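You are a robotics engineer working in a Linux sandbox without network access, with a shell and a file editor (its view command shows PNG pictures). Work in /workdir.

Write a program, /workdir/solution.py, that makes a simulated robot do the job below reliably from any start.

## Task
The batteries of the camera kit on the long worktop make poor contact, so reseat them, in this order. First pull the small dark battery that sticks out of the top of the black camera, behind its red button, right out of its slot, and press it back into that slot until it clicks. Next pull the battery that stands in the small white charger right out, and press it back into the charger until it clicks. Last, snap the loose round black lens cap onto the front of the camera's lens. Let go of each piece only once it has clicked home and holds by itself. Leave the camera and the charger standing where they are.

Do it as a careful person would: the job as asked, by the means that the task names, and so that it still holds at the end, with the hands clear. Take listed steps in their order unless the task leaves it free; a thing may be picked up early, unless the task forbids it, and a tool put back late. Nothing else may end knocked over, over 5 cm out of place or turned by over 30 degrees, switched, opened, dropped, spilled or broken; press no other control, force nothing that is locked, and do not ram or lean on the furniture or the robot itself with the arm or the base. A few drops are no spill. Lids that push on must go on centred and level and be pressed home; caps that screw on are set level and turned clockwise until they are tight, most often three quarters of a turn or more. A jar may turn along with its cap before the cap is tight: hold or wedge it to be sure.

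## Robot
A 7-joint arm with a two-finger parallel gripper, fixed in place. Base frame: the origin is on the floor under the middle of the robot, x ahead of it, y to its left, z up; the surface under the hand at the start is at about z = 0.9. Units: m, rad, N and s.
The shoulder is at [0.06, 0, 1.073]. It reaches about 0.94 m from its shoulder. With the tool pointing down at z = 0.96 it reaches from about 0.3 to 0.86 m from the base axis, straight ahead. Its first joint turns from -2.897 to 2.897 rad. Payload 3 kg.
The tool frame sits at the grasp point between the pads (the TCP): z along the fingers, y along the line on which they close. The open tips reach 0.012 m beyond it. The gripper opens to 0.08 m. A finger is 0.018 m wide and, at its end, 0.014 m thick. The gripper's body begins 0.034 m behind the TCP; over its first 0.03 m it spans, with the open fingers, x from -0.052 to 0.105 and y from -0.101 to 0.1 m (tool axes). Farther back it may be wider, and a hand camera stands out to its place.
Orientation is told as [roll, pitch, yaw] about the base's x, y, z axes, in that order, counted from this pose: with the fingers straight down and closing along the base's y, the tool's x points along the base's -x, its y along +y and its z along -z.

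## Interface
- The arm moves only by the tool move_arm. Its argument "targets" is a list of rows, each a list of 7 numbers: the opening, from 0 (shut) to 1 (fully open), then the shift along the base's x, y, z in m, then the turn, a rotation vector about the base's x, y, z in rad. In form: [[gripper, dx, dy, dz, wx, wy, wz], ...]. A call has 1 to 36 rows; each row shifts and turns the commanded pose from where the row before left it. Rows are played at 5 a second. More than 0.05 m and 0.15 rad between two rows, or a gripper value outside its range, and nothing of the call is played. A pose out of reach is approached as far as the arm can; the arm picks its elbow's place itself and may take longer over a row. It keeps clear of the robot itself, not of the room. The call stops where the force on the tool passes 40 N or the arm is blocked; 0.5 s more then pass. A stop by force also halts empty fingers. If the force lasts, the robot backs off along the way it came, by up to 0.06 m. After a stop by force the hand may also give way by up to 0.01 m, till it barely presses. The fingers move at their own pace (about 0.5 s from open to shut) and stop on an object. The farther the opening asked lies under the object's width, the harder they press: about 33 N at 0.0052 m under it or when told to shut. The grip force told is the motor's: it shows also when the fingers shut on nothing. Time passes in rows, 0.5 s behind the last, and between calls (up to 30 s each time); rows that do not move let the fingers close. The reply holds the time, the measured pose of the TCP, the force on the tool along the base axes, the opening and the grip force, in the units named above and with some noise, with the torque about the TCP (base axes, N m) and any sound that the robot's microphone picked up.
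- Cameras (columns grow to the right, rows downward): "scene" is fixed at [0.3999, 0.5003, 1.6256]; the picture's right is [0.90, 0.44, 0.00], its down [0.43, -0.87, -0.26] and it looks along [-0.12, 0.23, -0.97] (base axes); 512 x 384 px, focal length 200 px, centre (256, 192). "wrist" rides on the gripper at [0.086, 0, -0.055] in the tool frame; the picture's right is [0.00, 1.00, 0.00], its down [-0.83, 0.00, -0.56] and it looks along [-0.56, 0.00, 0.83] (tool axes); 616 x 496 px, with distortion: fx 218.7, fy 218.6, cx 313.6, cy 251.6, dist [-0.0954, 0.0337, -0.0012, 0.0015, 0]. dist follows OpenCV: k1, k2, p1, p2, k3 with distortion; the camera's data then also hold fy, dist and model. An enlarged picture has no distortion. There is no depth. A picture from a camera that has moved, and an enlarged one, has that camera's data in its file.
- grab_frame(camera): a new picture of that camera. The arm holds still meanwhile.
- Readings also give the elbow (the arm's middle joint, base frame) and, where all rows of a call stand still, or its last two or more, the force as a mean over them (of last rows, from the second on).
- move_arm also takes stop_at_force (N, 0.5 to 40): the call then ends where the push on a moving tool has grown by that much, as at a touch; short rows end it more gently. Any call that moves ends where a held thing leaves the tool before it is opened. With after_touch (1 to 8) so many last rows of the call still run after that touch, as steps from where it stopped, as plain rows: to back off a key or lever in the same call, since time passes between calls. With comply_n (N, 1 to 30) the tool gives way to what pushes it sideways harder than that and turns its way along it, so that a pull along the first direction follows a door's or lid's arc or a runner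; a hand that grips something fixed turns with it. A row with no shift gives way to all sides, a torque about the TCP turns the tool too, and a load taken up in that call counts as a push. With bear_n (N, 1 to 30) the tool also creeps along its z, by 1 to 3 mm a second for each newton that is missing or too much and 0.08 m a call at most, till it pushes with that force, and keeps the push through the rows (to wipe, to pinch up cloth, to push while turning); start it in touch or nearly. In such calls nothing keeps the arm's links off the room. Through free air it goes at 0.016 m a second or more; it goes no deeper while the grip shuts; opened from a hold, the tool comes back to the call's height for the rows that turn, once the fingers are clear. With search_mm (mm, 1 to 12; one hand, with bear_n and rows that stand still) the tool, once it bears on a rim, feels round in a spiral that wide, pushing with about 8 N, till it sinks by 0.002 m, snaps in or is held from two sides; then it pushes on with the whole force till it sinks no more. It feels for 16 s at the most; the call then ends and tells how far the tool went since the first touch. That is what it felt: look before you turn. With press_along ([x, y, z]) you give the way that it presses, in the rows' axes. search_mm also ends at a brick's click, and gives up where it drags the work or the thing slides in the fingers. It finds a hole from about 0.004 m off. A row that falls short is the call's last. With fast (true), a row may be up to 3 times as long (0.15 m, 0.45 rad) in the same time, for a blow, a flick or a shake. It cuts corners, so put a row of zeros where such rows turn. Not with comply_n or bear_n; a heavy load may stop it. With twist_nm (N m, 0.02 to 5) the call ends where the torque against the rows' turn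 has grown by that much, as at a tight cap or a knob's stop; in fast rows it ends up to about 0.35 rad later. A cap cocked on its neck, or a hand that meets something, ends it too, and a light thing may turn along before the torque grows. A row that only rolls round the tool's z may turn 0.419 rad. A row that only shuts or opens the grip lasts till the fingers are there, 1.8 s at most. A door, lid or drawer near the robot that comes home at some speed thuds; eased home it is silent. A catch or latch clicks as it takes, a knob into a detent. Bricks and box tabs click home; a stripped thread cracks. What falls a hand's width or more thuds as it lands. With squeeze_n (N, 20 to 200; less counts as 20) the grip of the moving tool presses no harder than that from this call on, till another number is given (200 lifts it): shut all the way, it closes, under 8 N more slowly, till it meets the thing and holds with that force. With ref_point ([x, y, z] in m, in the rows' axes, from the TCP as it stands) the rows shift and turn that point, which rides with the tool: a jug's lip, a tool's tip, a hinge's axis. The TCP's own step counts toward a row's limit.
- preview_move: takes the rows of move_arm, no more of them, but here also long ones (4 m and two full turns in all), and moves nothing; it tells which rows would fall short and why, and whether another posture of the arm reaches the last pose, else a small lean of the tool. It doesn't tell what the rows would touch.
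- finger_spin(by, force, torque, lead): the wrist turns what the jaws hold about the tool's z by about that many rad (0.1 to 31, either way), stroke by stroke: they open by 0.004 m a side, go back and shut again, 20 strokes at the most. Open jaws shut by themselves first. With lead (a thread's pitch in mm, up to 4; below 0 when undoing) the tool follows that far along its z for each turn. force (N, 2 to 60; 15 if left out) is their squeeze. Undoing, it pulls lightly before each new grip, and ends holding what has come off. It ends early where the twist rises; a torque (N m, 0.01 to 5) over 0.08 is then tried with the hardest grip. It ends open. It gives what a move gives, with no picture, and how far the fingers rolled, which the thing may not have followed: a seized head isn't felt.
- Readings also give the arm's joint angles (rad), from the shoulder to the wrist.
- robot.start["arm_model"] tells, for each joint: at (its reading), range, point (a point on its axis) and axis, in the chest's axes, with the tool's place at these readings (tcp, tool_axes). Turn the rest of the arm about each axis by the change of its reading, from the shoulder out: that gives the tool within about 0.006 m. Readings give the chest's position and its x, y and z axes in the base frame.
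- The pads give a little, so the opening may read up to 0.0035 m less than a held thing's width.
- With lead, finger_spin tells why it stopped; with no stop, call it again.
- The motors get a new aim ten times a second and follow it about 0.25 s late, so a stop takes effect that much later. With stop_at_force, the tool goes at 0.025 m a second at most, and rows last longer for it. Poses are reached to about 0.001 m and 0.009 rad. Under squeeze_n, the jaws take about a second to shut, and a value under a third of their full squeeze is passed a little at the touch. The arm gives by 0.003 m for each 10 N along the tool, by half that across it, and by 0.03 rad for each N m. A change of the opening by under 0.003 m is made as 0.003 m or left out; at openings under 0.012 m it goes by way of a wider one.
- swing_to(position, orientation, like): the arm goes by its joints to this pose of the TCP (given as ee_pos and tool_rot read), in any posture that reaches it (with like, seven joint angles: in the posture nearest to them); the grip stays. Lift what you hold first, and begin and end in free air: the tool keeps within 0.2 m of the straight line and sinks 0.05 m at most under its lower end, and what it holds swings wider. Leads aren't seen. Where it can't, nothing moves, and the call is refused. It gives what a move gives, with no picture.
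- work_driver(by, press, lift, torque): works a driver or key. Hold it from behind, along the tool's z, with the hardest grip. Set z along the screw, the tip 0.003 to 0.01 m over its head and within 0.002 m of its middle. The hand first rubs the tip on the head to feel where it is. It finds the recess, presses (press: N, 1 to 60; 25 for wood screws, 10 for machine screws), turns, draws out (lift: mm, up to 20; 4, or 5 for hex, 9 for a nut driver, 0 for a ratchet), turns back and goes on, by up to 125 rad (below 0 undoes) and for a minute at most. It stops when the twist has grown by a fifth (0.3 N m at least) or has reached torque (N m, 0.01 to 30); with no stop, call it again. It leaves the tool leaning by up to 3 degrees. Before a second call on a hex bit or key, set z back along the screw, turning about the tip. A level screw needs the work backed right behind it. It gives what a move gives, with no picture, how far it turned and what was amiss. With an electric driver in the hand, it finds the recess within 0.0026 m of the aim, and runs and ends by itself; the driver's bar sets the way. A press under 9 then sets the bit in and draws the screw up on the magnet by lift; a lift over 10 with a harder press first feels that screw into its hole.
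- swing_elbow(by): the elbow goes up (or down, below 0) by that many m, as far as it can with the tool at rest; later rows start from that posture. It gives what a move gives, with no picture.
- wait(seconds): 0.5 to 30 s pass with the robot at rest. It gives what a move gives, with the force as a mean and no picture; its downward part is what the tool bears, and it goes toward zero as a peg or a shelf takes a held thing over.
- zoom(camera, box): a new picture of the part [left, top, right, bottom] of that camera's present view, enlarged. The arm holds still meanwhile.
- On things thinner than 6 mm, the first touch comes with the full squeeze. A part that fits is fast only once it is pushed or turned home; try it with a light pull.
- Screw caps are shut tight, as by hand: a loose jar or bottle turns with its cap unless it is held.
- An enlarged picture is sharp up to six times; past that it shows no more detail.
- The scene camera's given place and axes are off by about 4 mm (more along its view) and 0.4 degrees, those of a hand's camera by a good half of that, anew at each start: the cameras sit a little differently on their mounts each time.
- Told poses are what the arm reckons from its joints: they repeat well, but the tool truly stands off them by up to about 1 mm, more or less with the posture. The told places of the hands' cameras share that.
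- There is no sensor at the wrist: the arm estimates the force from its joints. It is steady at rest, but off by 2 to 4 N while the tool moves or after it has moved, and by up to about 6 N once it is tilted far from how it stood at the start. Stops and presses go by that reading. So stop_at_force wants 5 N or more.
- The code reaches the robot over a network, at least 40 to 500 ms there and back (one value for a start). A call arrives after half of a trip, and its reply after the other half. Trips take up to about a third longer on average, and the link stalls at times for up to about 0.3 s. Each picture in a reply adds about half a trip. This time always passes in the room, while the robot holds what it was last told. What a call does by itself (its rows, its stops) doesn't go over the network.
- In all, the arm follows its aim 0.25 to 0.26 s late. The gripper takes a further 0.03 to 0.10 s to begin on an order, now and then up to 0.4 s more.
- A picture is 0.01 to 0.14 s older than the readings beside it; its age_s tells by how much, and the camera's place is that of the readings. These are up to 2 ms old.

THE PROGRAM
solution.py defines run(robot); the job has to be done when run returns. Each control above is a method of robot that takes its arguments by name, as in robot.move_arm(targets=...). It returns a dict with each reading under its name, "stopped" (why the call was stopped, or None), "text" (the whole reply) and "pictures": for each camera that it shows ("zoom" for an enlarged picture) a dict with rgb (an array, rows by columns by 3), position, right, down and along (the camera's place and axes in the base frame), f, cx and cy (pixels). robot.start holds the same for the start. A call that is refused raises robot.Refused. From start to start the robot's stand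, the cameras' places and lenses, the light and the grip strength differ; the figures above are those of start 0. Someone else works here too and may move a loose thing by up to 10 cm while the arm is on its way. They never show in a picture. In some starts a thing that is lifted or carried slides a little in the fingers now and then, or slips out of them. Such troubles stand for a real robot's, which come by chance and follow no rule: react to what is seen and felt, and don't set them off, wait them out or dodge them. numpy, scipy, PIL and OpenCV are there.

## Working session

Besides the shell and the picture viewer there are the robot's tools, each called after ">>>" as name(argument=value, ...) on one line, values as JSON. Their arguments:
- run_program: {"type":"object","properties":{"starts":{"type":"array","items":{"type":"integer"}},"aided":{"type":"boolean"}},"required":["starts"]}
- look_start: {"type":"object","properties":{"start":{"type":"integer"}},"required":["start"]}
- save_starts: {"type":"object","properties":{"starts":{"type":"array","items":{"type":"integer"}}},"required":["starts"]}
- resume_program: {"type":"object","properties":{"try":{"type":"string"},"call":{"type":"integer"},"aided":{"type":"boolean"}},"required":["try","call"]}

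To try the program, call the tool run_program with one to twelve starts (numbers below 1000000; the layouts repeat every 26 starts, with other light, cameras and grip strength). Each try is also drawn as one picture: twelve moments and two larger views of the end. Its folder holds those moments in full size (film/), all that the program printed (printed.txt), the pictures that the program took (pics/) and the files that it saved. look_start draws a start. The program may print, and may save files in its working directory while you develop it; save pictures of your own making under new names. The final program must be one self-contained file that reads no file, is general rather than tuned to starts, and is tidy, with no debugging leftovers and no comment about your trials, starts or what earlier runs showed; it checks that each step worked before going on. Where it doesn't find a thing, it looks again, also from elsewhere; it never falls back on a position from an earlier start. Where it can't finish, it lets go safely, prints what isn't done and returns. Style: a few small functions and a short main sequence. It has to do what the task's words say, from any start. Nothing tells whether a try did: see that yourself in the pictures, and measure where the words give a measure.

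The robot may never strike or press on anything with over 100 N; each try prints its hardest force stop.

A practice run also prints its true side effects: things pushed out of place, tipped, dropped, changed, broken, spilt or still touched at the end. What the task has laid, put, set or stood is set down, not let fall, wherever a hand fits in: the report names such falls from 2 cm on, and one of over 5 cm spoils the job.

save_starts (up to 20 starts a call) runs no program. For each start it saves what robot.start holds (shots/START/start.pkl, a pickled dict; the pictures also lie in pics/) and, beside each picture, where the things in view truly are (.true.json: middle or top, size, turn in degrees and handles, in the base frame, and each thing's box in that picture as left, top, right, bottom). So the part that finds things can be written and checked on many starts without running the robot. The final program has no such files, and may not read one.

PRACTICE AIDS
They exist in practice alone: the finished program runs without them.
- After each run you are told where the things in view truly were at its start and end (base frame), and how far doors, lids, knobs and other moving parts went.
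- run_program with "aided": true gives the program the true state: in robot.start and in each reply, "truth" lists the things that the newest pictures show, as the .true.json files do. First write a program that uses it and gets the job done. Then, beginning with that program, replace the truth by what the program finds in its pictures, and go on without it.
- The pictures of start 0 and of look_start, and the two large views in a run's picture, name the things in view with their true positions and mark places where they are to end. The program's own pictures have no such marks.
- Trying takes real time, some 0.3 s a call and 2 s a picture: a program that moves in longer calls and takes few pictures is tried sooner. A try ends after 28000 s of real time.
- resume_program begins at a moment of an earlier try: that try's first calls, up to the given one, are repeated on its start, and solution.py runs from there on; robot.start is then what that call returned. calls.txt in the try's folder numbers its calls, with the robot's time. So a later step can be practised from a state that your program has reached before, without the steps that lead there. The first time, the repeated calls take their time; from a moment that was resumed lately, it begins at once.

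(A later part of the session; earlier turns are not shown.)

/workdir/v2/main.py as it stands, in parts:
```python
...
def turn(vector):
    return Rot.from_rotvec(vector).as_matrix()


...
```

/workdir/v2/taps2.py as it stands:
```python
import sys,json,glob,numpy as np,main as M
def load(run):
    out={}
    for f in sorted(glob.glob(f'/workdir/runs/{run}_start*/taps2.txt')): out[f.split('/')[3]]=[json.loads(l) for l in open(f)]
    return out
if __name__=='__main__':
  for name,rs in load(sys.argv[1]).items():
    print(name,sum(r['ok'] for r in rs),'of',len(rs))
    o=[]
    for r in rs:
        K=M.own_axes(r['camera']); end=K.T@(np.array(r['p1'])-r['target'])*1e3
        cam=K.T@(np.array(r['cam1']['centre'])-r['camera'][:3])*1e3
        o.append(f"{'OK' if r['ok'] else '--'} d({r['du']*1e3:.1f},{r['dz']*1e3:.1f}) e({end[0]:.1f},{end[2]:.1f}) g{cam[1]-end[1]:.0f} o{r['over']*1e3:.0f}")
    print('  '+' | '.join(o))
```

```bash
cd /workdir/v2 && python taps2.py 065
```

```text
065_start46 12 of 16
  OK d(0.4,0.3) e(0.7,-0.5) g1 o28 | -- d(0.5,-0.4) e(0.5,0.4) g5 o28 | OK d(-1.2,0.6) e(0.1,-0.7) g2 o28 | OK d(-0.2,-0.9) e(0.1,-0.1) g3 o28 | OK d(0.6,0.0) e(0.6,-0.3) g3 o20 | -- d(-0.4,1.4) e(0.5,-0.9) g5 o28 | OK d(-0.9,0.3) e(0.3,-0.6) g3 o20 | OK d(1.1,-0.8) e(0.2,0.3) g3 o28 | OK d(0.8,0.7) e(0.8,-0.8) g2 o28 | OK d(-1.0,-0.8) e(-0.3,-0.8) g3 o28 | -- d(0.6,0.9) e(0.1,-0.8) g4 o20 | OK d(1.0,-0.3) e(-0.1,-0.2) g3 o28 | OK d(-0.3,0.2) e(1.7,-0.4) g1 o28 | OK d(0.4,1.5) e(0.4,-1.7) g2 o28 | OK d(-0.3,0.1) e(0.1,-1.0) g2 o20 | -- d(1.2,-0.7) e(0.3,-0.5) g4 o20
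065_start48 11 of 16
  OK d(-0.3,0.5) e(0.1,-1.3) g1 o20 | OK d(1.2,1.1) e(-1.0,-1.7) g2 o28 | OK d(-0.2,1.1) e(1.1,-1.5) g1 o28 | -- d(-0.3,-0.7) e(0.3,-1.0) g4 o20 | OK d(-1.2,-0.2) e(-0.2,-1.2) g2 o20 | OK d(0.2,0.6) e(-0.1,-1.5) g1 o28 | OK d(-1.1,-0.2) e(1.1,-0.3) g2 o28 | OK d(-0.6,1.4) e(0.3,-1.6) g1 o20 | OK d(-0.7,-0.3) e(0.7,0.0) g1 o28 | -- d(-0.7,-0.3) e(0.3,-0.7) g1 o20 | OK d(-1.0,1.1) e(0.7,-2.2) g2 o28 | OK d(-0.0,0.5) e(0.6,-1.1) g0 o20 | OK d(-0.9,0.8) e(-1.0,-1.6) g1 o28 | -- d(1.1,-0.9) e(0.2,-0.8) g1 o20 | -- d(-0.5,1.1) e(0.3,-1.9) g1 o28 | -- d(-0.9,0.6) e(-0.1,-1.4) g2 o20
065_start56 2 of 4
  OK d(0.2,1.0) e(-0.2,-1.3) g1 o28 | OK d(0.7,1.3) e(0.1,-1.7) g2 o20 | -- d(0.2,1.5) e(0.7,-0.1) g3 o20 | -- d(0.1,0.5) e(-0.3,0.1) g1 o20
```

```bash
cd /workdir/v2 && for s in 48 56; do echo == $s; grep -E "\[" ../runs/065_start$s/log.txt | grep -E "lens|inhand" | sed -E 's/ err.*//; s/run2://g' | awk '{printf "%s | ", $0} /lens/{print ""}' | cut -c1-170; done; python - <<'E'
from taps2 import *
for name,rs in load('065').items():
    if '46' in name: continue
    for r in rs: print(name[-2:],int(r['ok']),r.get('drag'),np.round(np.array(r['camera'])[:2]*1e3),r['cam1']['centre'][:2],r['cam1']['tilt'],r['f1'],r['cap1'] and np.round((np.array(r['cap1']['centre'])-r['cam1']['centre'])@M.turn(M.UP*np.radians(r['cam1']['yaw']))*1e3,1))
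E
```

```text
== 48
18s #6 lens 3 0.1 | 
23s #8 examine lens cap [499.0, 503.7, 906.3] True | 
37s #9 lens 3 -0.0 | 
40s #10 inhand [1.0, 0.2, 0.1] | 47s #12 [snap] [pop] lens 3 0.0 | 
50s #13 inhand [1.1, -0.0, 0.3] | 58s #15 [snap] [pop] lens 3 0.1 | 
61s #16 inhand [0.7, -0.4, 0.1] | 68s #18 [snap] [pop] lens 3 -0.0 | 
72s #19 inhand [0.8, -0.2, 0.4] | 76s #21 lens 3 0.2 | 
79s #22 inhand [0.8, -0.0, 0.3] | 86s #24 [snap] [pop] lens 3 -0.1 | 
90s #25 inhand [0.9, 0.1, 0.7] | 97s #27 [snap] [pop] lens 3 -0.3 | 
101s #28 inhand [1.0, -0.2, -0.3] | 107s #30 [snap] [pop] lens 3 -0.2 | 
110s #31 inhand [1.0, -0.0, -0.3] | 117s #33 [snap] [pop] lens 3 0.1 | 
120s #34 inhand [1.8, 0.1, -0.2] | 127s #36 [snap] [pop] lens 3 -0.1 | 
130s #37 inhand [1.0, -0.3, -0.7] | 134s #39 lens 3 0.3 | 
137s #40 inhand [1.3, -0.2, 0.1] | 144s #42 [snap] [pop] lens 3 -0.1 | 
147s #43 inhand [1.4, -0.4, -0.2] | 154s #45 [snap] [pop] [snap] [pop] lens 3 0.0 | 
157s #46 inhand [1.3, 0.4, -0.1] | 164s #48 [snap] [pop] lens 3 0.1 | 
167s #49 inhand [1.2, -0.2, 0.1] | 172s #51 lens 3 0.2 | 
175s #52 inhand [1.6, -0.0, 0.3] | 180s #54 lens 3 0.1 | 
183s #55 inhand [1.9, 0.2, 1.9] | 
== 56
18s #6 lens 3 -0.2 | 
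24s #8 examine lens cap [549.2, 453.7, 906.3] True | 
36s #9 lens 3 -0.3 | 
40s #10 inhand [0.2, -0.2, -0.1] | 47s #12 [snap] [pop] lens 3 -0.1 | 
50s #13 inhand [0.5, -0.3, 0.7] | 56s #15 [snap] [pop] lens 3 0.1 | 
59s #16 inhand [0.4, 0.2, 0.4] | 64s #18 lens 3 -0.1 | 
66s #19 inhand [0.4, -0.2, 0.7] | 
48 1 True [310. 676.] [0.309, 0.696] 0 [0.2, -1.4, -1.4] [  2. -65. -11.]
48 1 True [309. 663.] [0.309, 0.692] 0 [1.4, -2.0, -1.0] [  2.2 -66.  -11. ]
48 1 True [309. 663.] [0.309, 0.691] 0 [0.5, -2.9, -1.9] [  2. -66. -10.]
48 0 None [310. 656.] [0.308, 0.68] 0 [1.1, -1.9, 0.5] [  2. -68. -12.]
48 1 True [308. 680.] [0.306, 0.7] 0 [-0.5, -4.4, 1.6] [  2. -66. -11.]
48 1 True [311. 623.] [0.311, 0.652] 0 [0.9, -1.4, -1.8] [  2.1 -65.  -11. ]
48 1 False [311. 676.] [0.312, 0.705] 0 [0.8, -2.6, -1.4] [  1.3 -66.  -11. ]
48 1 False [311. 686.] [0.312, 0.707] 0 [1.4, -1.8, -2.0] [  1.3 -66.  -11. ]
48 1 False [311. 708.] [0.312, 0.736] 0 [-0.1, -3.8, 0.4] [  2.3 -66.  -11. ]
48 0 None [312. 707.] [0.312, 0.727] 0 [0.8, -3.1, 0.3] [  1.2 -66.  -11. ]
48 1 False [312. 728.] [0.312, 0.757] 0 [0.5, -2.8, -0.9] [  2.3 -66.  -11. ]
48 1 True [312. 745.] [0.313, 0.765] 0 [2.1, -1.1, -0.2] [  2.4 -65.  -11. ]
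48 1 False [310. 648.] [0.308, 0.677] 0 [1.5, -2.6, -1.3] [  1.2 -66.  -11. ]
48 0 None [309. 677.] [0.311, 0.698] 0 [-0.2, -2.2, -1.5] [  2.2 -66.  -11. ]
48 0 None [311. 672.] [0.311, 0.701] 0 [3.1, -1.2, -2.5] [  1.2 -66.  -10. ]
48 0 None [310. 702.] [0.309, 0.725] 0 [-0.4, -3.3, 1.2] [  2.2 -66.  -11. ]
56 1 True [360. 625.] [0.359, 0.654] 0 [3.4, -0.2, -1.1] [  2. -66. -11.]
56 1 False [360. 624.] [0.359, 0.645] 0 [0.8, 0.8, -2.9] [  2.8 -66.1 -11. ]
56 0 None [359. 644.] [0.356, 0.667] 1 [2.0, 0.8, -0.6] [  2.2 -68.3 -10. ]
56 0 None [356. 666.] [0.353, 0.687] 0 [0.6, -1.0, 2.1] [  2.4 -66.3 -10. ]
```

```bash
cd /workdir/v2; ls; cat main.py
```

```text
E.pkl
build.py
c1.py
c2.py
c3.py
c4.py
c5.py
c6.py
d.py
main.py
main_052.py
main_062.py
mk.py
see.py
summ.py
t1.py
t2.py
t2x.py
t5.py
t6.py
t7.py
taps.py
taps2.py
"""Reseat the two batteries of the camera kit, then snap the cap onto the lens."""
import pickle  #D
from collections import namedtuple
from contextlib import suppress

import cv2
import numpy as np
from scipy.optimize import least_squares
from scipy.spatial.transform import Rotation as Rot

UP = np.array([0.0, 0.0, 1.0])
DOWN = np.diag([-1.0, 1.0, -1.0])
TABLE = 0.9
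TIPS = 0.012

# A pose is (x, y, z, yaw) of a thing's foot. The thing's own x runs across it, its y from front to back.
BUTTON = np.array([-0.0520, -0.0040, 0.0753])
DIAL_MARK = np.array([0.0442, 0.0181, 0.0862])
FLASH = np.array([0.0022, -0.0231, 0.0881])
CAP_SEAT = np.array([0.0017, -0.0695, 0.0392])
CHARGER_TEXT = np.array([0.0, -0.0221, 0.025])

CAP_RADIUS = 0.0293
CAP_FACE = 0.009
PAD_CORNER = np.array([-0.009, 0.0, TIPS])
PICK_LEAN = np.radians(48)
FIT_LEAN = PICK_LEAN - np.pi / 2
HELD_FACE = PAD_CORNER + CAP_FACE * np.array([np.sin(PICK_LEAN), 0, -np.cos(PICK_LEAN)])
BATTERY_HALF = 0.0075
ARROW_HEIGHT = 0.0113

# Position, orientation and joint angles that lead the arm upright past the robot's mast and down before it.
PAST_MAST = [([-0.18, 0.10, 1.86], [1.5, -0.69, 0.85], [2.0, -0.3, 0.4, 0.6, 0, 1.3, 1]),
             ([0.25, 0.13, 1.87], [0, -1.54, 0.6], [0.6, -0.3, 0, 0.6, 0, 1.3, 0]),
             ([0.42, 0.25, 1.26], [0, 0, 0.6], [0.6, -0.4, 0, 2.0, 0, 1.5, 0])]

# Prints: size, the widest stroke, the widest gap between letters, and 1 if light or -1 if dark.
Print = namedtuple('Print', 'length width stroke gap shade')
CAP_WORD = Print(0.0326, 0.006, 0.003, 0.002, 1)
CHARGER_WORD = Print(0.0386, 0.0035, 0.002, 0.004, -1)
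FLASH_WINDOW = Print(0.0185, 0.006, 0.008, 0.0005, 1)
ARROW = Print(0.0061, 0.006, 0.006, 0.0005, 1)


class Failed(Exception):
    """A step cannot be finished."""


class OutOfReach(Failed):
    """The arm cannot get to a pose."""


# ---------------------------------------------------------------- geometry

def turn(vector):
    return Rot.from_rotvec(vector).as_matrix()


def hand(yaw, lean):
    """Tool axes with the wrist camera facing the yaw; a lean below 0 swings the fingers that way."""
    return turn(UP * yaw) @ turn([0, lean, 0]) @ DOWN


def heading(vector):
    return np.arctan2(vector[1], vector[0])


def nearest(angle, to, period=2 * np.pi):
    return angle - period * np.round((angle - to) / period)


def own_axes(pose):
    return turn(UP * pose[3])


def facing(pose):
    """Yaw of a hand that looks at the thing's front."""
    return pose[3] + np.pi / 2


def place(pose, local):
    """Base coordinates of a point on a thing that stands at the pose."""
    return pose[:3] + own_axes(pose) @ local


def level(vector):
    return vector * [1, 1, 0]


# ---------------------------------------------------------------- pictures

def axes(pic):
    return np.stack([pic['right'], pic['down'], pic['along']], 1)


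def matrix(pic, fy):
    return np.array([[pic['f'], 0, pic['cx']], [0, fy, pic['cy']], [0, 0, 1]])


def corrected(pic, error):
    """The picture with its camera shifted and turned by the mounting error."""
    right, down, along = (axes(pic) @ turn(error[3:])).T
    return dict(pic, position=pic['position'] + axes(pic) @ error[:3], right=right, down=down, along=along)


def project(pic, points):
    d = (points - pic['position']) @ axes(pic)
    return d[..., :2] / np.maximum(d[..., 2:], 1e-6) * pic['f'] + [pic['cx'], pic['cy']]


def onto(pic, pixels, z):
    """Where the rays through the pixels meet the level z."""
    xy = (np.asarray(pixels, float) - [pic['cx'], pic['cy']]) / pic['f']
    rays = xy @ axes(pic)[:, :2].T + pic['along']
    return pic['position'] + rays * (z - pic['position'][2]) / np.minimum(rays[..., 2:], -1e-3)


def flattened(pic, centre, frame, half, step):
    """Log brightness on a square of the frame's x-y plane, and the point that each cell shows."""
    x, y = np.meshgrid(*[np.arange(-half, half + step / 2, step)] * 2)
    grid = centre + np.dstack([x, y]) @ frame[:, :2].T
    grey = cv2.GaussianBlur(pic['rgb'].mean(2).astype('f4'), (0, 0), 0.8)
    pixels = project(pic, grid).astype('f4')
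    return cv2.remap(np.log(grey + 10), pixels, None, cv2.INTER_LINEAR, borderMode=cv2.BORDER_REPLICATE), grid


def outlines(mask):
    return cv2.findContours(mask.astype('u1'), cv2.RETR_EXTERNAL, cv2.CHAIN_APPROX_NONE)[0]


def middle(outline):
    moments = cv2.moments(outline)
    return np.array([moments['m10'], moments['m01']]) / moments['m00']


def patches(pic, mask, z):
    """Place and shape of each patch of a mask, laid on the level z."""
    found = []
    for outline in (o for o in outlines(mask) if cv2.contourArea(o) > 1):
        mm = (1000 * onto(pic, outline[:, 0], z)[:, :2]).astype('f4')
        centre, sides, _ = cv2.minAreaRect(mm)
        found.append(dict(centre=np.append(np.divide(centre, 1000), z), pixel=middle(outline),
                          width=min(sides) / 1000, length=max(sides) / 1000,
                          fill=cv2.contourArea(mm) / max(np.prod(sides), 1e-6)))
    return found


def find_print(pic, sign, centre, frame, reach):
    """Middle and long side of a print on the frame's x-y plane near the centre, or None."""
    step = 0.0002
    face, grid = flattened(pic, centre, frame, reach + sign.length / 2, step)
    ink = cv2.morphologyEx(sign.shade * face, cv2.MORPH_TOPHAT, np.ones((int(sign.stroke / step) | 1,) * 2))
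    gap = cv2.getStructuringElement(cv2.MORPH_ELLIPSE, (int(sign.gap / step) | 1,) * 2)
    for contrast in (0.3, 0.15, 0.5, 0.8):
        for outline in outlines(cv2.morphologyEx((ink > contrast).astype('u1'), cv2.MORPH_CLOSE, gap)):
            corners = cv2.boxPoints(cv2.minAreaRect(outline))
            short, long = sorted(np.diff(corners[:3], axis=0) * step, key=np.linalg.norm)
            if (abs(np.linalg.norm(long) - sign.length) < max(0.08 * sign.length, 0.0012)
                    and abs(np.linalg.norm(short) - sign.width) < 0.0012):
                point = grid[0, 0] + frame[:, :2] @ middle(cv2.convexHull(outline)) * step
                if np.linalg.norm(point - centre) < reach:
                    return point, frame[:, :2] @ long
    return None


# ---------------------------------------------------------------- the things in the pictures

def red_patches(pic):
    r, g, b = cv2.GaussianBlur(pic['rgb'].astype('f4'), (0, 0), 0.8).transpose(2, 0, 1)
    return patches(pic, np.minimum(r - g, r - 2 * g + b) / (r + 25) > 0.15, TABLE + BUTTON[2])


def button_spots(pic):
    found = [p for p in red_patches(pic) if 0.004 < p['width'] and p['length'] < 0.03]
    return [p['centre'] for p in sorted(found, key=lambda p: abs(p['width'] - 0.013))]


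def charger_spots(pic):
    """Middles of white patches of the charger's size."""
    white = cv2.GaussianBlur(pic['rgb'].min(2), (0, 0), 0.8)
    mask = (white > 1.5 * cv2.medianBlur(white, 151) + 8).astype('u1')
    found = patches(pic, cv2.morphologyEx(mask, cv2.MORPH_OPEN, np.ones((2, 2))), TABLE + 0.018)
    return [p['centre'] for p in found if 0.06 < p['width'] and p['length'] < 0.11 and p['fill'] > 0.5]


def cap_spots(pic):
    """Middles of dark discs of the cap's size, the clearest first."""
    step = 0.002
    plan, grid = flattened(pic, onto(pic, [pic['cx'], pic['cy']], TABLE + 0.7 * CAP_FACE), np.eye(3), 0.5, step)
    score, radius, mid = 0, CAP_RADIUS / step, (len(plan) - 1) / 2
    for angle in np.linspace(0, 2 * np.pi, 32, endpoint=False):
        inner, outer = (cv2.getRectSubPix(plan, plan.shape, (mid + r * np.cos(angle), mid + r * np.sin(angle)))
                        for r in (radius - 1.5, radius + 2))
        score = score + np.clip((outer - inner) / 0.2, -1, 1) / 32
    peaks = np.argwhere((score == cv2.dilate(score, np.ones((25, 25)))) & (score > 0.6))
    return [grid[i, j] for i, j in sorted(peaks, key=lambda ij: -score[tuple(ij)])]


def see_camera(pic):
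    """The camera's pose and (landmark, pixel) pairs from its red button and dial mark, or None."""
    reds, span = red_patches(pic), DIAL_MARK - BUTTON
    for button in (p['pixel'] for p in reds if 0.008 < p['width'] and p['length'] < 0.022):
        for mark in (p['pixel'] for p in reds if p['width'] < 0.005 and 0.003 < p['length'] < 0.014):
            start = onto(pic, button, TABLE + BUTTON[2])
            seen = onto(pic, mark, TABLE + DIAL_MARK[2]) - start
            if abs(np.linalg.norm(seen) - np.linalg.norm(span)) < 0.012:
                yaw = heading(seen) - heading(span)
                return np.append(start - turn(UP * yaw) @ BUTTON, yaw), [(BUTTON, button), (DIAL_MARK, mark)]
    return None


def follow_camera(pic, pose):
    """The pose shifted to where the picture shows the camera's button, or None."""
    expected = place(pose, BUTTON)
    for button in (p['pixel'] for p in red_patches(pic) if 0.008 < p['width'] and p['length'] < 0.022):
        moved = onto(pic, button, expected[2]) - expected
        if np.linalg.norm(moved) < 0.015:
            return pose + np.append(moved, 0)
    return None


def follow_charger(pic, pose, reach=0.015):
    """The charger's pose from the word on its top, near the given pose, or None."""
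    word = find_print(pic, CHARGER_WORD, place(pose, CHARGER_TEXT), own_axes(pose), reach)
    if word is None:
        return None
    yaw = nearest(heading(word[1]), pose[3], np.pi)
    return np.append(word[0] - turn(UP * yaw) @ CHARGER_TEXT, yaw)


# A slot: the middle of its rim on the host, its depth, the opening that clears its battery, the host's finder.
Slot = namedtuple('Slot', 'rim depth clear follow')
CAMERA_SLOT = Slot(np.array([-0.0487, 0.023, 0.072]), 0.030, 0.41, follow_camera)
CHARGER_SLOT = Slot(np.array([0.0, 0.006, 0.043]), 0.016, 0.55, follow_charger)


# ---------------------------------------------------------------- the arm

class Arm:
    """Keeps the commanded pose, the wrist camera's mounting error and the last click heard."""

    def __init__(self, robot):
        self.robot, self.state = robot, robot.start
        self.grip, self.latched, self.mount_error = 1.0, True, np.zeros(6)
        self.aim_p, self.aim_R = self.p, self.R
        self.log, self.truth, self.n = [], {}, 0  #D
        self.lens = robot.grab_frame(camera='wrist')['pictures']['wrist']
        self.lens_place = self.R.T @ (self.lens['position'] - self.p)
        self.lens_axes = self.R.T @ axes(self.lens)

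    @property
    def p(self):
        return np.array(self.state['ee_pos'])

    @property
    def R(self):
        return Rot.from_euler('xyz', self.state['tool_rot']).as_matrix() @ DOWN

    @property
    def opening(self):
        return self.state['opening']

    @property
    def load(self):
        return self.state['force'][2]

    def angles(self):
        """Commanded yaw and lean of the hand."""
        return heading(self.aim_R[:, 1]) - np.pi / 2, np.arctan2(self.aim_R[2, 0], -self.aim_R[2, 2])

    def play(self, rows, **options):
        """Play rows of move_arm; False if they were cut short."""
        for first in range(0, len(rows), 36):
            self.state = self.robot.move_arm(targets=rows[first:first + 36], **options)
            for line in self.state['text'].splitlines():
                for word in line.replace(',', ' ').split() if line.startswith('heard') else ():
                    self.latched = {'snap': True, 'pop': False}.get(word, self.latched)
                if line.startswith('heard') or 'reach' in line: self.log.append(f'[{caller()}:{line[:50].replace("heard: ", "")}]')  #D
            if self.state['stopped'] and 'changed by as much' not in self.state['stopped']: self.log.append(f'[{caller()}:{self.state["stopped"][:70]}]')  #D
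            if self.state['stopped'] or 'out of reach' in self.state['text']:
                self.aim_p, self.aim_R = self.p, self.R
                return False
        return True

    def move(self, p, yaw=None, lean=None, step=0.04, rows=None, grip=None, **options):
        """Go straight to a pose, turning the way round that the wrist allows; False if cut short."""
        (yaw0, lean0), free = self.angles(), np.radians(47)
        start = np.array([nearest(yaw0, heading(self.aim_p) + free), lean0])
        end = np.array([nearest(yaw0 if yaw is None else yaw, heading(p) + free), lean0 if lean is None else lean])
        rows = rows or 1 + int(max(np.linalg.norm(p - self.aim_p) / step, np.linalg.norm(end - start) / 0.11))
        way = [self.aim_R] + [hand(*angles) for angles in np.linspace(start, end, rows + 1)[1:]]
        turns = [Rot.from_matrix(after @ before.T).as_rotvec() for before, after in zip(way, way[1:])]
        shift, self.aim_p, self.aim_R = (p - self.aim_p) / rows, p, way[-1]
        self.grip = self.grip if grip is None else grip
        return self.play([np.r_[self.grip, shift, w].tolist() for w in turns], **options)

    def shift(self, by, **options):
        return self.move(self.aim_p + by, **options)

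    def go(self, p, *angles, **options):
        """A move through free air, which nothing should stop."""
        for _ in range(3):
            if self.move(p, *angles, **options):
                return
            if self.state['stopped'] and 'left the tool' not in self.state['stopped']:
                raise Failed('the way is blocked')
        raise OutOfReach('a pose is out of reach')

    def set_grip(self, grip):
        self.shift(0, rows=3, grip=grip)

    def touch(self, depth):
        """Sink until something is felt; False if nothing was."""
        return not self.shift(-depth * UP, step=0.002, stop_at_force=6)

    def view(self):
        pic = self.robot.grab_frame(camera='wrist')['pictures']['wrist']
        rgb = cv2.undistort(pic['rgb'], matrix(pic, pic['fy']), np.array(pic['dist']), None, matrix(pic, pic['f']))
        self.keep(dict(pic, rgb=rgb))  #D
        return corrected(dict(pic, rgb=rgb), self.mount_error)

    def zoom(self, point, radius):
        """An enlarged picture of what lies within the radius of a point."""
        lens, ray = self.lens, (self.R.T @ (point - self.p) - self.lens_place) @ self.lens_axes
        pixel = cv2.projectPoints(ray, np.zeros(3), np.zeros(3), matrix(lens, lens['fy']), np.array(lens['dist']))[0]
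        size = np.array(lens['rgb'].shape[1::-1])
        half = size * np.clip(radius * lens['f'] / abs(ray[2]) / size[0], 1 / 12, 1 / 2)
        centre = np.clip(pixel.ravel(), half, size - half)
        box = np.r_[centre - half, centre + half].astype(int).tolist()
        reply = self.robot.zoom(camera='wrist', box=box)
        self.truth.update({t['name']: t for t in reply.get('truth') or []}); self.keep(reply['pictures']['zoom'])  #D
        return corrected(reply['pictures']['zoom'], self.mount_error)
#D{
    def keep(self, pic):
        self.n += 1
        pickle.dump(dict(corrected(pic, self.mount_error), p=self.p, R=self.R, opening=self.opening, truth=dict(self.truth), error=self.mount_error), open(f'{self.n:03d}_{caller()}.pkl', 'wb'))
< truncated lines 361-393 >
...hing is found."""
    for station in stations:
        with suppress(OutOfReach):
            arm.go(*station)
            for spot in [s for s in spots(arm.view()) if 0.3 < np.hypot(*s[:2]) < 0.92][:3]:
                found = examine(spot)
                arm.say('examine', name, spot, found is not None)  #D
                if found is not None:
                    return found
    raise Failed(f'the {name} was not found')


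def stations_around(arm):
    """Places to look out over the room from, the nearest first."""
    bearings = sorted(np.linspace(-1.5, 1.5, 7), key=lambda a: abs(a - heading(arm.p)))
    return [(turn(UP * a) @ [radius, 0, height], a, -0.3)
            for count in (3, 7) for radius, height in ((0.46, 1.25), (0.52, 1.2)) for a in bearings[:count]]


def stations_by(camera):
    offsets = [(0.08, -0.1, 0.25), (-0.15, -0.14, 0.25), (0.2, -0.22, 0.25), (0, -0.22, 0.25), (0.08, -0.1, 0.25)]
    return [(place(camera, offset), facing(camera), 0) for offset in offsets]


def survey_camera(arm, guess):
    """The camera's pose from three sides, which also tell the wrist camera's mounting error; or None."""
    sights = []
    for roll in (-0.96, 0.96, 0):
        arm.go(place(guess, 0.153 * UP), facing(guess) + roll, 0)
        pic = arm.zoom(place(guess, BUTTON[2] * UP), 0.075)
        seen = see_camera(pic)
        if seen is None:
            return None
        sights += [(pic, *pair) for pair in seen[1]]

    def misses(x):
        pose = np.insert(x[:3], 2, TABLE)
        pixels = [project(corrected(pic, x[3:]), place(pose, local)) - pixel for pic, local, pixel in sights]
        return np.r_[np.ravel(pixels) / 0.5, x[3:6] / 0.002, x[6:] / 0.003]

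    fit = least_squares(misses, np.r_[np.delete(seen[0], 2), np.zeros(6)], x_scale=0.001)
    arm.say('survey', round(float(np.abs(fit.fun).max()), 1), fit.x[3:], arm.off('camera', np.insert(fit.x[:3], 2, TABLE)))  #D
    if np.abs(fit.fun).max() > 6:
        return None
    arm.mount_error = arm.mount_error + fit.x[3:]
    return np.insert(fit.x[:3], 2, TABLE)


def find_camera(arm, stations):
    def examine(spot):
        arm.go(spot + turn(UP * heading(spot)) @ [-0.09, 0, 0.19], heading(spot), 0)
        seen = see_camera(arm.zoom(spot, 0.15))
        return seen and survey_camera(arm, seen[0])

    return look_for(arm, 'camera', stations, button_spots, examine)


def find_charger(arm, camera):
    def examine(spot):
        guess = np.r_[spot[:2], TABLE, camera[3]]
        arm.go(place(guess, [0, -0.03, 0.125]), facing(guess), 0)
        return follow_charger(arm.zoom(spot, 0.07), guess, 0.03)

    return look_for(arm, 'charger', stations_by(camera), charger_spots, examine)


def find_cap(arm, camera):
    """The place on the worktop under the cap's middle, seen from where it can be picked."""
    def examine(spot):
        arm.go(level(spot) + (TABLE + 0.13) * UP, pick_yaw(spot), 0.3)
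        word = find_print(arm.zoom(spot, 0.06), CAP_WORD, level(spot) + (TABLE + CAP_FACE) * UP, np.eye(3), 0.025)
        return word and word[0] - CAP_FACE * UP

    return look_for(arm, 'lens cap', stations_by(camera), cap_spots, examine)


def aim_at_lens(arm, camera):
    """The camera's pose as seen from above its front, with the hand leaning as it fits the cap; or None."""
    for height in (0.16, 0.14):
        arm.go(place(camera, CAP_SEAT + [0, -0.03, height]), facing(camera), FIT_LEAN, step=0.03)
        pic = arm.zoom(place(camera, 0.08 * UP), 0.07)
        seen = see_camera(pic)
        if seen is None:
            continue
        pose, pairs = seen
        window = find_print(pic, FLASH_WINDOW, place(pose, FLASH), own_axes(pose) @ turn([1.0, 0, 0]), 0.004)
        if window is not None:
            pairs.append((FLASH, project(pic, window[0])))
            pose = least_squares(lambda x: np.ravel([project(pic, place(x, a)) - b for a, b in pairs]), pose).x
        arm.say('lens', len(pairs), pose[2] - TABLE, arm.off('camera', pose))  #D
        return pose
    return None


# ---------------------------------------------------------------- the batteries

def holds_battery(arm):
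    return 0.026 < arm.opening < 0.033


def watch(arm, slot, pose):
    """The host's pose as a close look at its slot shows it, or None."""
    return slot.follow(arm.zoom(place(pose, slot.rim + [0, -0.018, -0.005]), 0.05), pose)


def release(arm, slot, pose):
    arm.set_grip(slot.clear)
    arm.go(level(arm.aim_p) + (place(pose, slot.rim)[2] + 0.05) * UP, step=0.012)


def grip_battery(arm, slot, pose, aside):
    """Shut the fingers on the battery with their tips on the slot's rim; False if they don't get there."""
    low = place(pose, slot.rim + [aside, 0, TIPS])
    arm.go(low + 0.028 * UP, facing(pose), 0, grip=slot.clear)
    arm.shift(level(low - arm.p))
    if slot.clear > 0.45:
        if arm.touch(0.022):
            return False
        arm.set_grip(0.395)
    arm.touch(arm.aim_p[2] - low[2] + 0.008)
    arm.say('seat', own_axes(pose).T @ (arm.p - low), 'F', arm.load)  #D
    if abs(arm.p[2] - low[2]) > 0.002:
        return False
    if not arm.latched:
        arm.shift(0.004 * UP)
    arm.set_grip(0)
    return holds_battery(arm)


def lever(arm):
    """Rock the fingertips on the rim: that draws the battery off its catch while holding its host down."""
    arm.shift(-0.006 * UP, rows=2)
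    for lean in (-0.05, -0.08, -0.11, -0.13):
        arm.shift(0, lean=lean, rows=2)
        if not arm.latched:
            break
    arm.shift(0.008 * UP, rows=2)
    arm.say('lever', lean, arm.latched)  #D


def pull_out(arm, slot, pose):
    """Pull the battery right out. Returns the host's pose and the TCP's place over the slot, or None."""
    seat, before = arm.p, watch(arm, slot, pose)
    if arm.latched:
        lever(arm)
    arm.shift(0.005 * UP, lean=0)
    after = watch(arm, slot, pose)
    arm.say('lifted', None if before is None or after is None else (after - before)[:3], arm.latched, arm.opening)  #D
    if arm.latched or before is None or after is None or np.linalg.norm((after - before)[:3]) > 0.0022:
        arm.touch(0.015)
        return None
    arm.move(level(arm.aim_p) + (seat[2] + 0.052) * UP, step=0.01)
    arm.say('out', arm.p - seat, arm.opening)  #D
    if not holds_battery(arm):
        return None
    return after, seat + (after - before)[:3]


def arrow_miss(arm, slot, pose):
    """How far the battery, standing on the rim, is off the slot, by the arrow on its face."""
    frame, wanted = own_axes(pose), place(pose, slot.rim + [0, -BATTERY_HALF, ARROW_HEIGHT])
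    pic = arm.zoom(wanted, 0.04)
    arrow = find_print(pic, ARROW, wanted, frame @ turn([np.pi / 2, 0, 0]), 0.012)
    return np.zeros(3) if arrow is None else onto(pic, project(pic, arrow[0]), wanted[2]) - wanted


def enter_slot(arm, slot, pose, seat):
    """Lower the battery into its slot, correcting where it lands on the rim; False if it doesn't go in."""
    def inside():
        return arm.p[2] - seat[2] < slot.depth - 0.005

    arm.move(seat + (slot.depth + 0.012) * UP, step=0.01)
    arm.shift(level(seat - arm.p))
    for attempt in range(6):
        arm.touch(slot.depth + 0.022)
        arm.say('enter', own_axes(pose).T @ (arm.p - seat), arm.opening)  #D
        if not inside() and attempt % 2:
            arm.shift(0, rows=2, bear_n=8, search_mm=4)
            arm.aim_p, arm.aim_R = arm.p, arm.R
            arm.say('search', own_axes(pose).T @ (arm.p - seat), arm.opening)  #D
        if inside() or not holds_battery(arm):
            return holds_battery(arm)
        aim = arm.p - arrow_miss(arm, slot, pose) + 0.004 * UP
        arm.say('arrow', own_axes(pose).T @ (aim - arm.p))  #D
        arm.shift(0.004 * UP)
        arm.move(aim)
        arm.shift(level(aim - arm.p))
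    return False


def press_home(arm):
    """Press until the catch clicks, then take the load off; False if it doesn't hold."""
    for _ in range(3):
        start = arm.aim_p
        while not arm.latched and arm.load < 30 and start[2] - arm.aim_p[2] < 0.03 and arm.shift(-0.002 * UP):
            pass
        arm.say('press', start[2] - arm.aim_p[2], 'F', arm.load, arm.latched)  #D
        if start[2] - arm.aim_p[2] > 0.002:
            arm.move(start - 0.002 * UP, step=0.003)
        if arm.latched:
            return True
    return False


def press_top(arm, slot, pose):
    """Press a battery that sits loose in its slot home with the shut fingertips."""
    above = place(pose, slot.rim + [0, 0, 0.04 - slot.depth + TIPS + 0.01])
    arm.go(above, grip=0.1, rows=4)
    arm.shift(-0.02 * UP, step=0.002, stop_at_force=16)
    arm.go(above + 0.015 * UP)
    arm.say('top', arm.latched)  #D


def reseat(arm, slot, find_host):
    """Pull a battery right out of its slot and press it back until it clicks."""
    arm.latched, pose = True, find_host()
    for aside in (-0.0003, -0.0008, 0.0005, -0.0014, 0, -0.0008, 0.001):
        arm.go(place(pose, slot.rim + 0.05 * UP), facing(pose), 0, grip=slot.clear)
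        seen = watch(arm, slot, pose)
        arm.say('hover', None if seen is None else (seen - pose)[:3], arm.off('camera' if slot is CAMERA_SLOT else 'battery charger', seen))  #D
        if seen is None:
            pose = find_host()
            continue
        pose = seen
        out = grip_battery(arm, slot, pose, aside) and pull_out(arm, slot, pose)
        if out and enter_slot(arm, slot, *out):
            break
        if out and holds_battery(arm):
            raise Failed('the battery does not go back into its slot')
        release(arm, slot, pose)
    else:
        raise Failed('the battery could not be pulled out')
    press_home(arm)
    release(arm, slot, pose)
    arm.say('released', arm.latched)  #D
    for _ in range(2):
        if not arm.latched:
            press_top(arm, slot, out[0])
    if not arm.latched:
        raise Failed('the battery did not click home')
    arm.go(level(arm.aim_p) + (TABLE + 0.125) * UP, grip=1)
    return pose


# ---------------------------------------------------------------- the lens cap

def pick_yaw(spot):
    return heading(spot) + np.radians(130)


def holds_cap(arm):
    return 0.052 < arm.opening < 0.062


def pick_cap(arm, camera):
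    """Take the cap by its rim with the hand leaning, so that it can be stood on edge; False if missed."""
    arm.grip = 1
    spot = find_cap(arm, camera)
    low = spot - hand(pick_yaw(spot), PICK_LEAN) @ PAD_CORNER
    arm.go(low + 0.04 * UP, pick_yaw(spot), PICK_LEAN, grip=0.95)
    arm.go(low + 0.006 * UP, step=0.02)
    arm.touch(0.02)
    arm.set_grip(0)
    arm.say('capgrip', arm.p - low, arm.opening)  #D
    arm.go(arm.aim_p + 0.04 * UP, step=0.02)
    arm.go(level(arm.aim_p) + (TABLE + 0.07) * UP, None, 0.2)
    return holds_cap(arm)


def cap_in_hand(arm):
    """The middle of the held cap's face in the tool frame, or None."""
    expected, frame = arm.p + arm.R @ HELD_FACE, arm.R @ hand(0, PICK_LEAN).T
    pic = arm.zoom(expected, 0.045)
    word = find_print(pic, CAP_WORD._replace(length=0.032), expected, frame, 0.012)
    if word is None:
        arm.say('inhand None')  #D
        return None
    face = pic['position'] + (word[0] - pic['position']) * CAP_WORD.length / np.linalg.norm(word[1])
    arm.say('inhand', frame.T @ (face - expected))  #D
    return arm.R.T @ (face - arm.p) * [1, 0, 1]


def tcp_at_seat(camera, face=HELD_FACE):
    return place(camera, CAP_SEAT) - hand(facing(camera), FIT_LEAN) @ face


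def tap_on(arm, camera):
    """Bring the cap before the lens and snap it on with a short quick push, which the camera's mass stands."""
    arm.latched = False
    for offset in ([0, -0.095, 0.03], [0, -0.08, 0], [0, -0.055, 0]):
        if holds_cap(arm):
            arm.go(tcp_at_seat(camera) + own_axes(camera) @ offset, facing(camera), FIT_LEAN, step=0.025)
    face = cap_in_hand(arm) if holds_cap(arm) else None
    if face is not None:
        stroke = tcp_at_seat(camera, face) - (0.75 * arm.p + 0.25 * arm.aim_p)
        arm.say('stroke', own_axes(camera).T @ stroke)  #D
        arm.shift(stroke * (1 + 0.012 / np.linalg.norm(stroke)), yaw=facing(camera), lean=FIT_LEAN, rows=1, fast=True)
        arm.say('tap', arm.latched, own_axes(camera).T @ (arm.p - tcp_at_seat(camera, face)), arm.state['force'])  #D


def draw_back(arm, camera, home):
    """Draw the camera by its cap to where it stood before the push; returns its pose."""
    ahead = own_axes(camera)[:, 1]
    arm.shift(0.001 * UP)
    arm.shift(ahead * ((tcp_at_seat(home) - arm.p) @ ahead), rows=6)
    return camera + np.append(ahead * ((home - camera)[:3] @ ahead), 0)


def cap_stays_on(arm, camera):
    """Let go of the cap and see whether it sits on the lens."""
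    seat, frame = place(camera, CAP_SEAT), own_axes(camera)
    arm.set_grip(0.9)
    arm.go(arm.aim_p - 0.04 * frame[:, 1], step=0.015)
    word = find_print(arm.zoom(seat, 0.05), CAP_WORD, seat, frame @ turn([np.pi / 2, 0, 0]), 0.012)
    arm.say('on', None if word is None else own_axes(camera).T @ (word[0] - seat), arm.latched)  #D
    arm.go(arm.aim_p + 0.15 * UP)
    return arm.latched and word is not None


def fit_cap(arm, camera):
    """Snap the cap onto the lens and leave the camera where it stood."""
    home = None
    for _ in range(10):
        seen = aim_at_lens(arm, camera)
        if seen is None:
            camera = find_camera(arm, stations_by(camera))
            continue
        camera, home = seen, seen if home is None else home
        if not (holds_cap(arm) or pick_cap(arm, camera)):
            continue
        tap_on(arm, camera)
        drawn = draw_back(arm, camera, home) if arm.latched else camera
        if not arm.latched:
            arm.go(arm.aim_p - 0.03 * own_axes(camera)[:, 1], step=0.015)
        elif cap_stays_on(arm, drawn):
            return
    raise Failed('the cap did not snap on')


# ---------------------------------------------------------------- the job

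def let_go(arm):
    """Set down whatever is held and take the hand clear."""
    if arm.grip == 0 and arm.opening > 0.005:
        arm.touch(arm.p[2] - TABLE)
    arm.set_grip(min(1, arm.opening / 0.08 + 0.1))
    for _ in range(2):
        arm.move(level(arm.aim_p) + max(arm.aim_p[2], TABLE + 0.125) * UP, step=0.02)


def run(robot):
    arm = Arm(robot)
    undone = ['reseat the camera battery', 'reseat the charger battery', 'fit the lens cap']
    try:
        clear_mast(arm)
        camera = reseat(arm, CAMERA_SLOT, lambda: find_camera(arm, stations_around(arm)))
        undone.pop(0)
        reseat(arm, CHARGER_SLOT, lambda: find_charger(arm, camera))
        undone.pop(0)
        arm.go(place(camera, [-0.1, -0.12, 0.2]))
        fit_cap(arm, camera)
        arm.say('DONE')  #D
    except (Failed, robot.Refused) as trouble:
        arm.say('FAILED', str(trouble))  #D
        let_go(arm)
        print(f'Stopped: {trouble}. Not done: {", ".join(undone)}.')
```

```bash
cd /workdir/v2; cat build.py; echo ------; cat t7.py; echo ------; cat taps2.py; echo -----; cat summ.py; echo ----; cat d.py
```

```text
import sys,re
s=open('/workdir/v2/main.py').read()
if len(sys.argv)>1 and sys.argv[1]=='final':
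    s=re.sub(r'#D\{.*?#D\}\n','',s,flags=re.S); s=''.join(l for l in s.splitlines(True) if not l.rstrip().endswith('#D'))
elif len(sys.argv)>1: s+='\n\n'+open(sys.argv[1]).read()
open('/workdir/solution.py','w').write(s); compile(s,'s','exec')
------
def run(robot):
    with suppress(Failed): run2(robot)
def run2(robot):
    import json
    arm=Arm(robot); clear_mast(arm)
    camera=find_camera(arm, stations_around(arm))
    rng=np.random.default_rng(int(abs(robot.start['ee_pos'][0])*1e4))
    arm.go(place(camera, [0, -0.12, 0.2]))
    camera=home=aim_at_lens(arm,camera); K=own_axes(camera)
    def frontal():
        for off in ([0,-0.055,0.075],[0,-0.055,0]):
            arm.go(tcp_at_seat(camera)+K@off,facing(camera),FIT_LEAN,step=0.025); arm.zoom(place(camera,CAP_SEAT),0.07)
        arm.go(tcp_at_seat(camera)+K@[0,-0.06,0.16])
    if not pick_cap(arm,camera): return
    for trial in range(N):
        seen=aim_at_lens(arm,camera); n0=arm.n
        if seen is not None and not holds_cap(arm) and not pick_cap(arm,seen): return
        if seen is None or abs(nearest(seen[3]-home[3],0))>0.5 or np.linalg.norm((seen-home)[:2])>0.14: return
        camera=seen; K=own_axes(camera); ahead=K[:,1]; arm.latched=False
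        du,dz,back,over=PAR(rng)
        def raised():
            arm.go(tcp_at_seat(camera)+K@[0,-0.055,0.075],step=0.025); arm.zoom(place(camera,CAP_SEAT),0.07)
        for off in ([du,-back-0.025,dz],[du,-back,dz]): arm.go(tcp_at_seat(camera)+K@off,facing(camera),FIT_LEAN,step=0.025)
        face=cap_in_hand(arm)
        if face is None: return
        target=tcp_at_seat(camera,face)+K@[du,0,dz]
        stroke=target-(0.75*arm.p+0.25*arm.aim_p)
        rec=dict(n=n0,camera=camera.tolist(),face=face.tolist(),du=du,dz=dz,back=back,over=over,p0=arm.p.tolist(),aim0=arm.aim_p.tolist(),R0=arm.R.tolist(),stroke=stroke.tolist(),target=target.tolist(),f0=arm.state['force'],t0=arm.state['clock'],tilt=arm.truth.get('lens cap',{}).get('tilt'))
        arm.shift(stroke*(1+over/np.linalg.norm(stroke)),yaw=facing(camera),lean=FIT_LEAN,rows=1,fast=True)
        rec.update(ok=arm.latched,p1=arm.p.tolist(),R1=arm.R.tolist(),f1=arm.state['force'],q=arm.state['joint angles'],t1=arm.state['clock'])
        def after(): arm.zoom(place(camera,0.04*UP),0.1)
        after(); rec['cam1']=arm.truth['camera']; rec['cap1']=arm.truth.get('lens cap')
        if arm.latched:
            arm.shift(0.001*UP); arm.move(tcp_at_seat(home,face)+0.001*UP,yaw=facing(home),rows=10); rec['drag']=arm.latched
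            ahead=own_axes(home)[:,1]
            for k in range(6):
                if arm.latched: arm.shift([-0.01*UP-0.06*ahead,-0.014*UP-0.06*ahead,-0.012*UP-0.08*ahead][k%3],yaw=facing(home),rows=1,fast=True)
                if arm.latched: arm.move(tcp_at_seat(home,face),yaw=facing(home),rows=12)
            keep=arm.keep; arm.keep=lambda p:None; arm.zoom(place(camera,0.04*UP),0.1); arm.keep=keep
        else: arm.go(arm.aim_p-0.03*ahead,step=0.015)
        print(json.dumps(rec),file=open('taps2.txt','a'))
        if arm.latched: return
        t=arm.truth['camera']; camera=np.r_[t['centre'][:2],TABLE,np.radians(t['yaw'])]
N=16
PAR=lambda r:(r.uniform(-.0012,.0012),r.uniform(-.0009,.0015),0.055,[0.02,0.028][r.integers(2)])
------
import sys,json,glob,numpy as np,main as M
def load(run):
    out={}
    for f in sorted(glob.glob(f'/workdir/runs/{run}_start*/taps2.txt')): out[f.split('/')[3]]=[json.loads(l) for l in open(f)]
    return out
if __name__=='__main__':
  for name,rs in load(sys.argv[1]).items():
    print(name,sum(r['ok'] for r in rs),'of',len(rs))
    o=[]
    for r in rs:
        K=M.own_axes(r['camera']); end=K.T@(np.array(r['p1'])-r['target'])*1e3
        cam=K.T@(np.array(r['cam1']['centre'])-r['camera'][:3])*1e3
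        o.append(f"{'OK' if r['ok'] else '--'} d({r['du']*1e3:.1f},{r['dz']*1e3:.1f}) e({end[0]:.1f},{end[2]:.1f}) g{cam[1]-end[1]:.0f} o{r['over']*1e3:.0f}")
    print('  '+' | '.join(o))
-----
import sys,glob,re
for d in sorted(glob.glob(f'/workdir/runs/{sys.argv[1]}_start*'),key=lambda s:int(s.split('start')[1])):
    out=[]
    for l in open(d+'/log.txt'):
        ev=[e for e in re.findall(r'\[([a-z_]+:[^\]]*)\]',l) if e not in('lever:pop','grip_battery:pop','press_home:snap','tap_on:snap')]
        out+=['<'+e[:60]+'>' for e in ev]
        l=re.sub(r'\[[a-z_]+:[^\]]*\] ?','',l).strip(); w=l.split(' ',2)[2]; k=w.split()[0]; v=[float(x) for x in re.findall(r'-?\d+\.?\d*',w)]
        short=w.replace(', ',' ')
        if k=='examine' and 'True' in w or k=='survey' and v[0]<3 or k=='released' and 'True' in w or k=='stroke': continue
        if k=='hover' and 'None' not in w and max(map(abs,v[:2]))<1: continue
        if k=='seat' and abs(v[2])<0.7 or k=='lever' and 'False' in w and v[0]>-0.06: continue
        if k=='lifted' and 'None' not in w and 'False' in w and (v[0]**2+v[1]**2)**.5<2.2: continue
        if k=='out' and v[3]>0.026 or k=='press' and 'True' in w and v[1]<26 or k=='lens' and v[0]==3 and abs(v[1])<1: continue
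        if k=='enter' and v[2]<2.5: out.append('in'); continue
        if k=='capgrip' and 0.056<v[3]<0.059: continue
        if k=='inhand' and abs(v[0])<2.6 and abs(v[2])<2: continue
        if k=='tap': out.append(('T' if 'True' in w else 'f')+f'({v[0]},{v[2]})'); continue
        if k=='on' and 'None' not in w and 'True' in w: continue
        out.append(short)
    print(d.split('start')[1],l.split()[0],'; '.join(out))
----
import glob,pickle,numpy as np,cv2,re
from PIL import Image
def L(tag,runs='03[68]',k=None):
    out=[]
    for d in sorted(glob.glob(f'/workdir/runs/{runs}_start*'),key=lambda s:int(s.split('start')[1])):
        fs=sorted(glob.glob(d+f'/*_{tag}.pkl'))
        if k is not None: fs=fs[k:k+1] if k>=0 else fs[k:][:1]
        for f in fs: out.append(dict(pickle.load(open(f,'rb')),start=int(d.split('start')[1]),file=f))
    return out
def tile(ims,cols,scale=1,g=0.75):
    ims=[cv2.resize(i if i.ndim==3 else np.dstack([i]*3),None,fx=scale,fy=scale,interpolation=cv2.INTER_AREA) for i in ims]
    h=max(i.shape[0] for i in ims); w=max(i.shape[1] for i in ims)
    M=np.zeros((h*((len(ims)+cols-1)//cols),w*cols,3),'uint8')
    for i,im in enumerate(ims): M[i//cols*h:i//cols*h+im.shape[0],i%cols*w:i%cols*w+im.shape[1]]=255*(np.clip(im,0,255)/255.)**g
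    Image.fromarray(M).save('/workdir/m.png')
```

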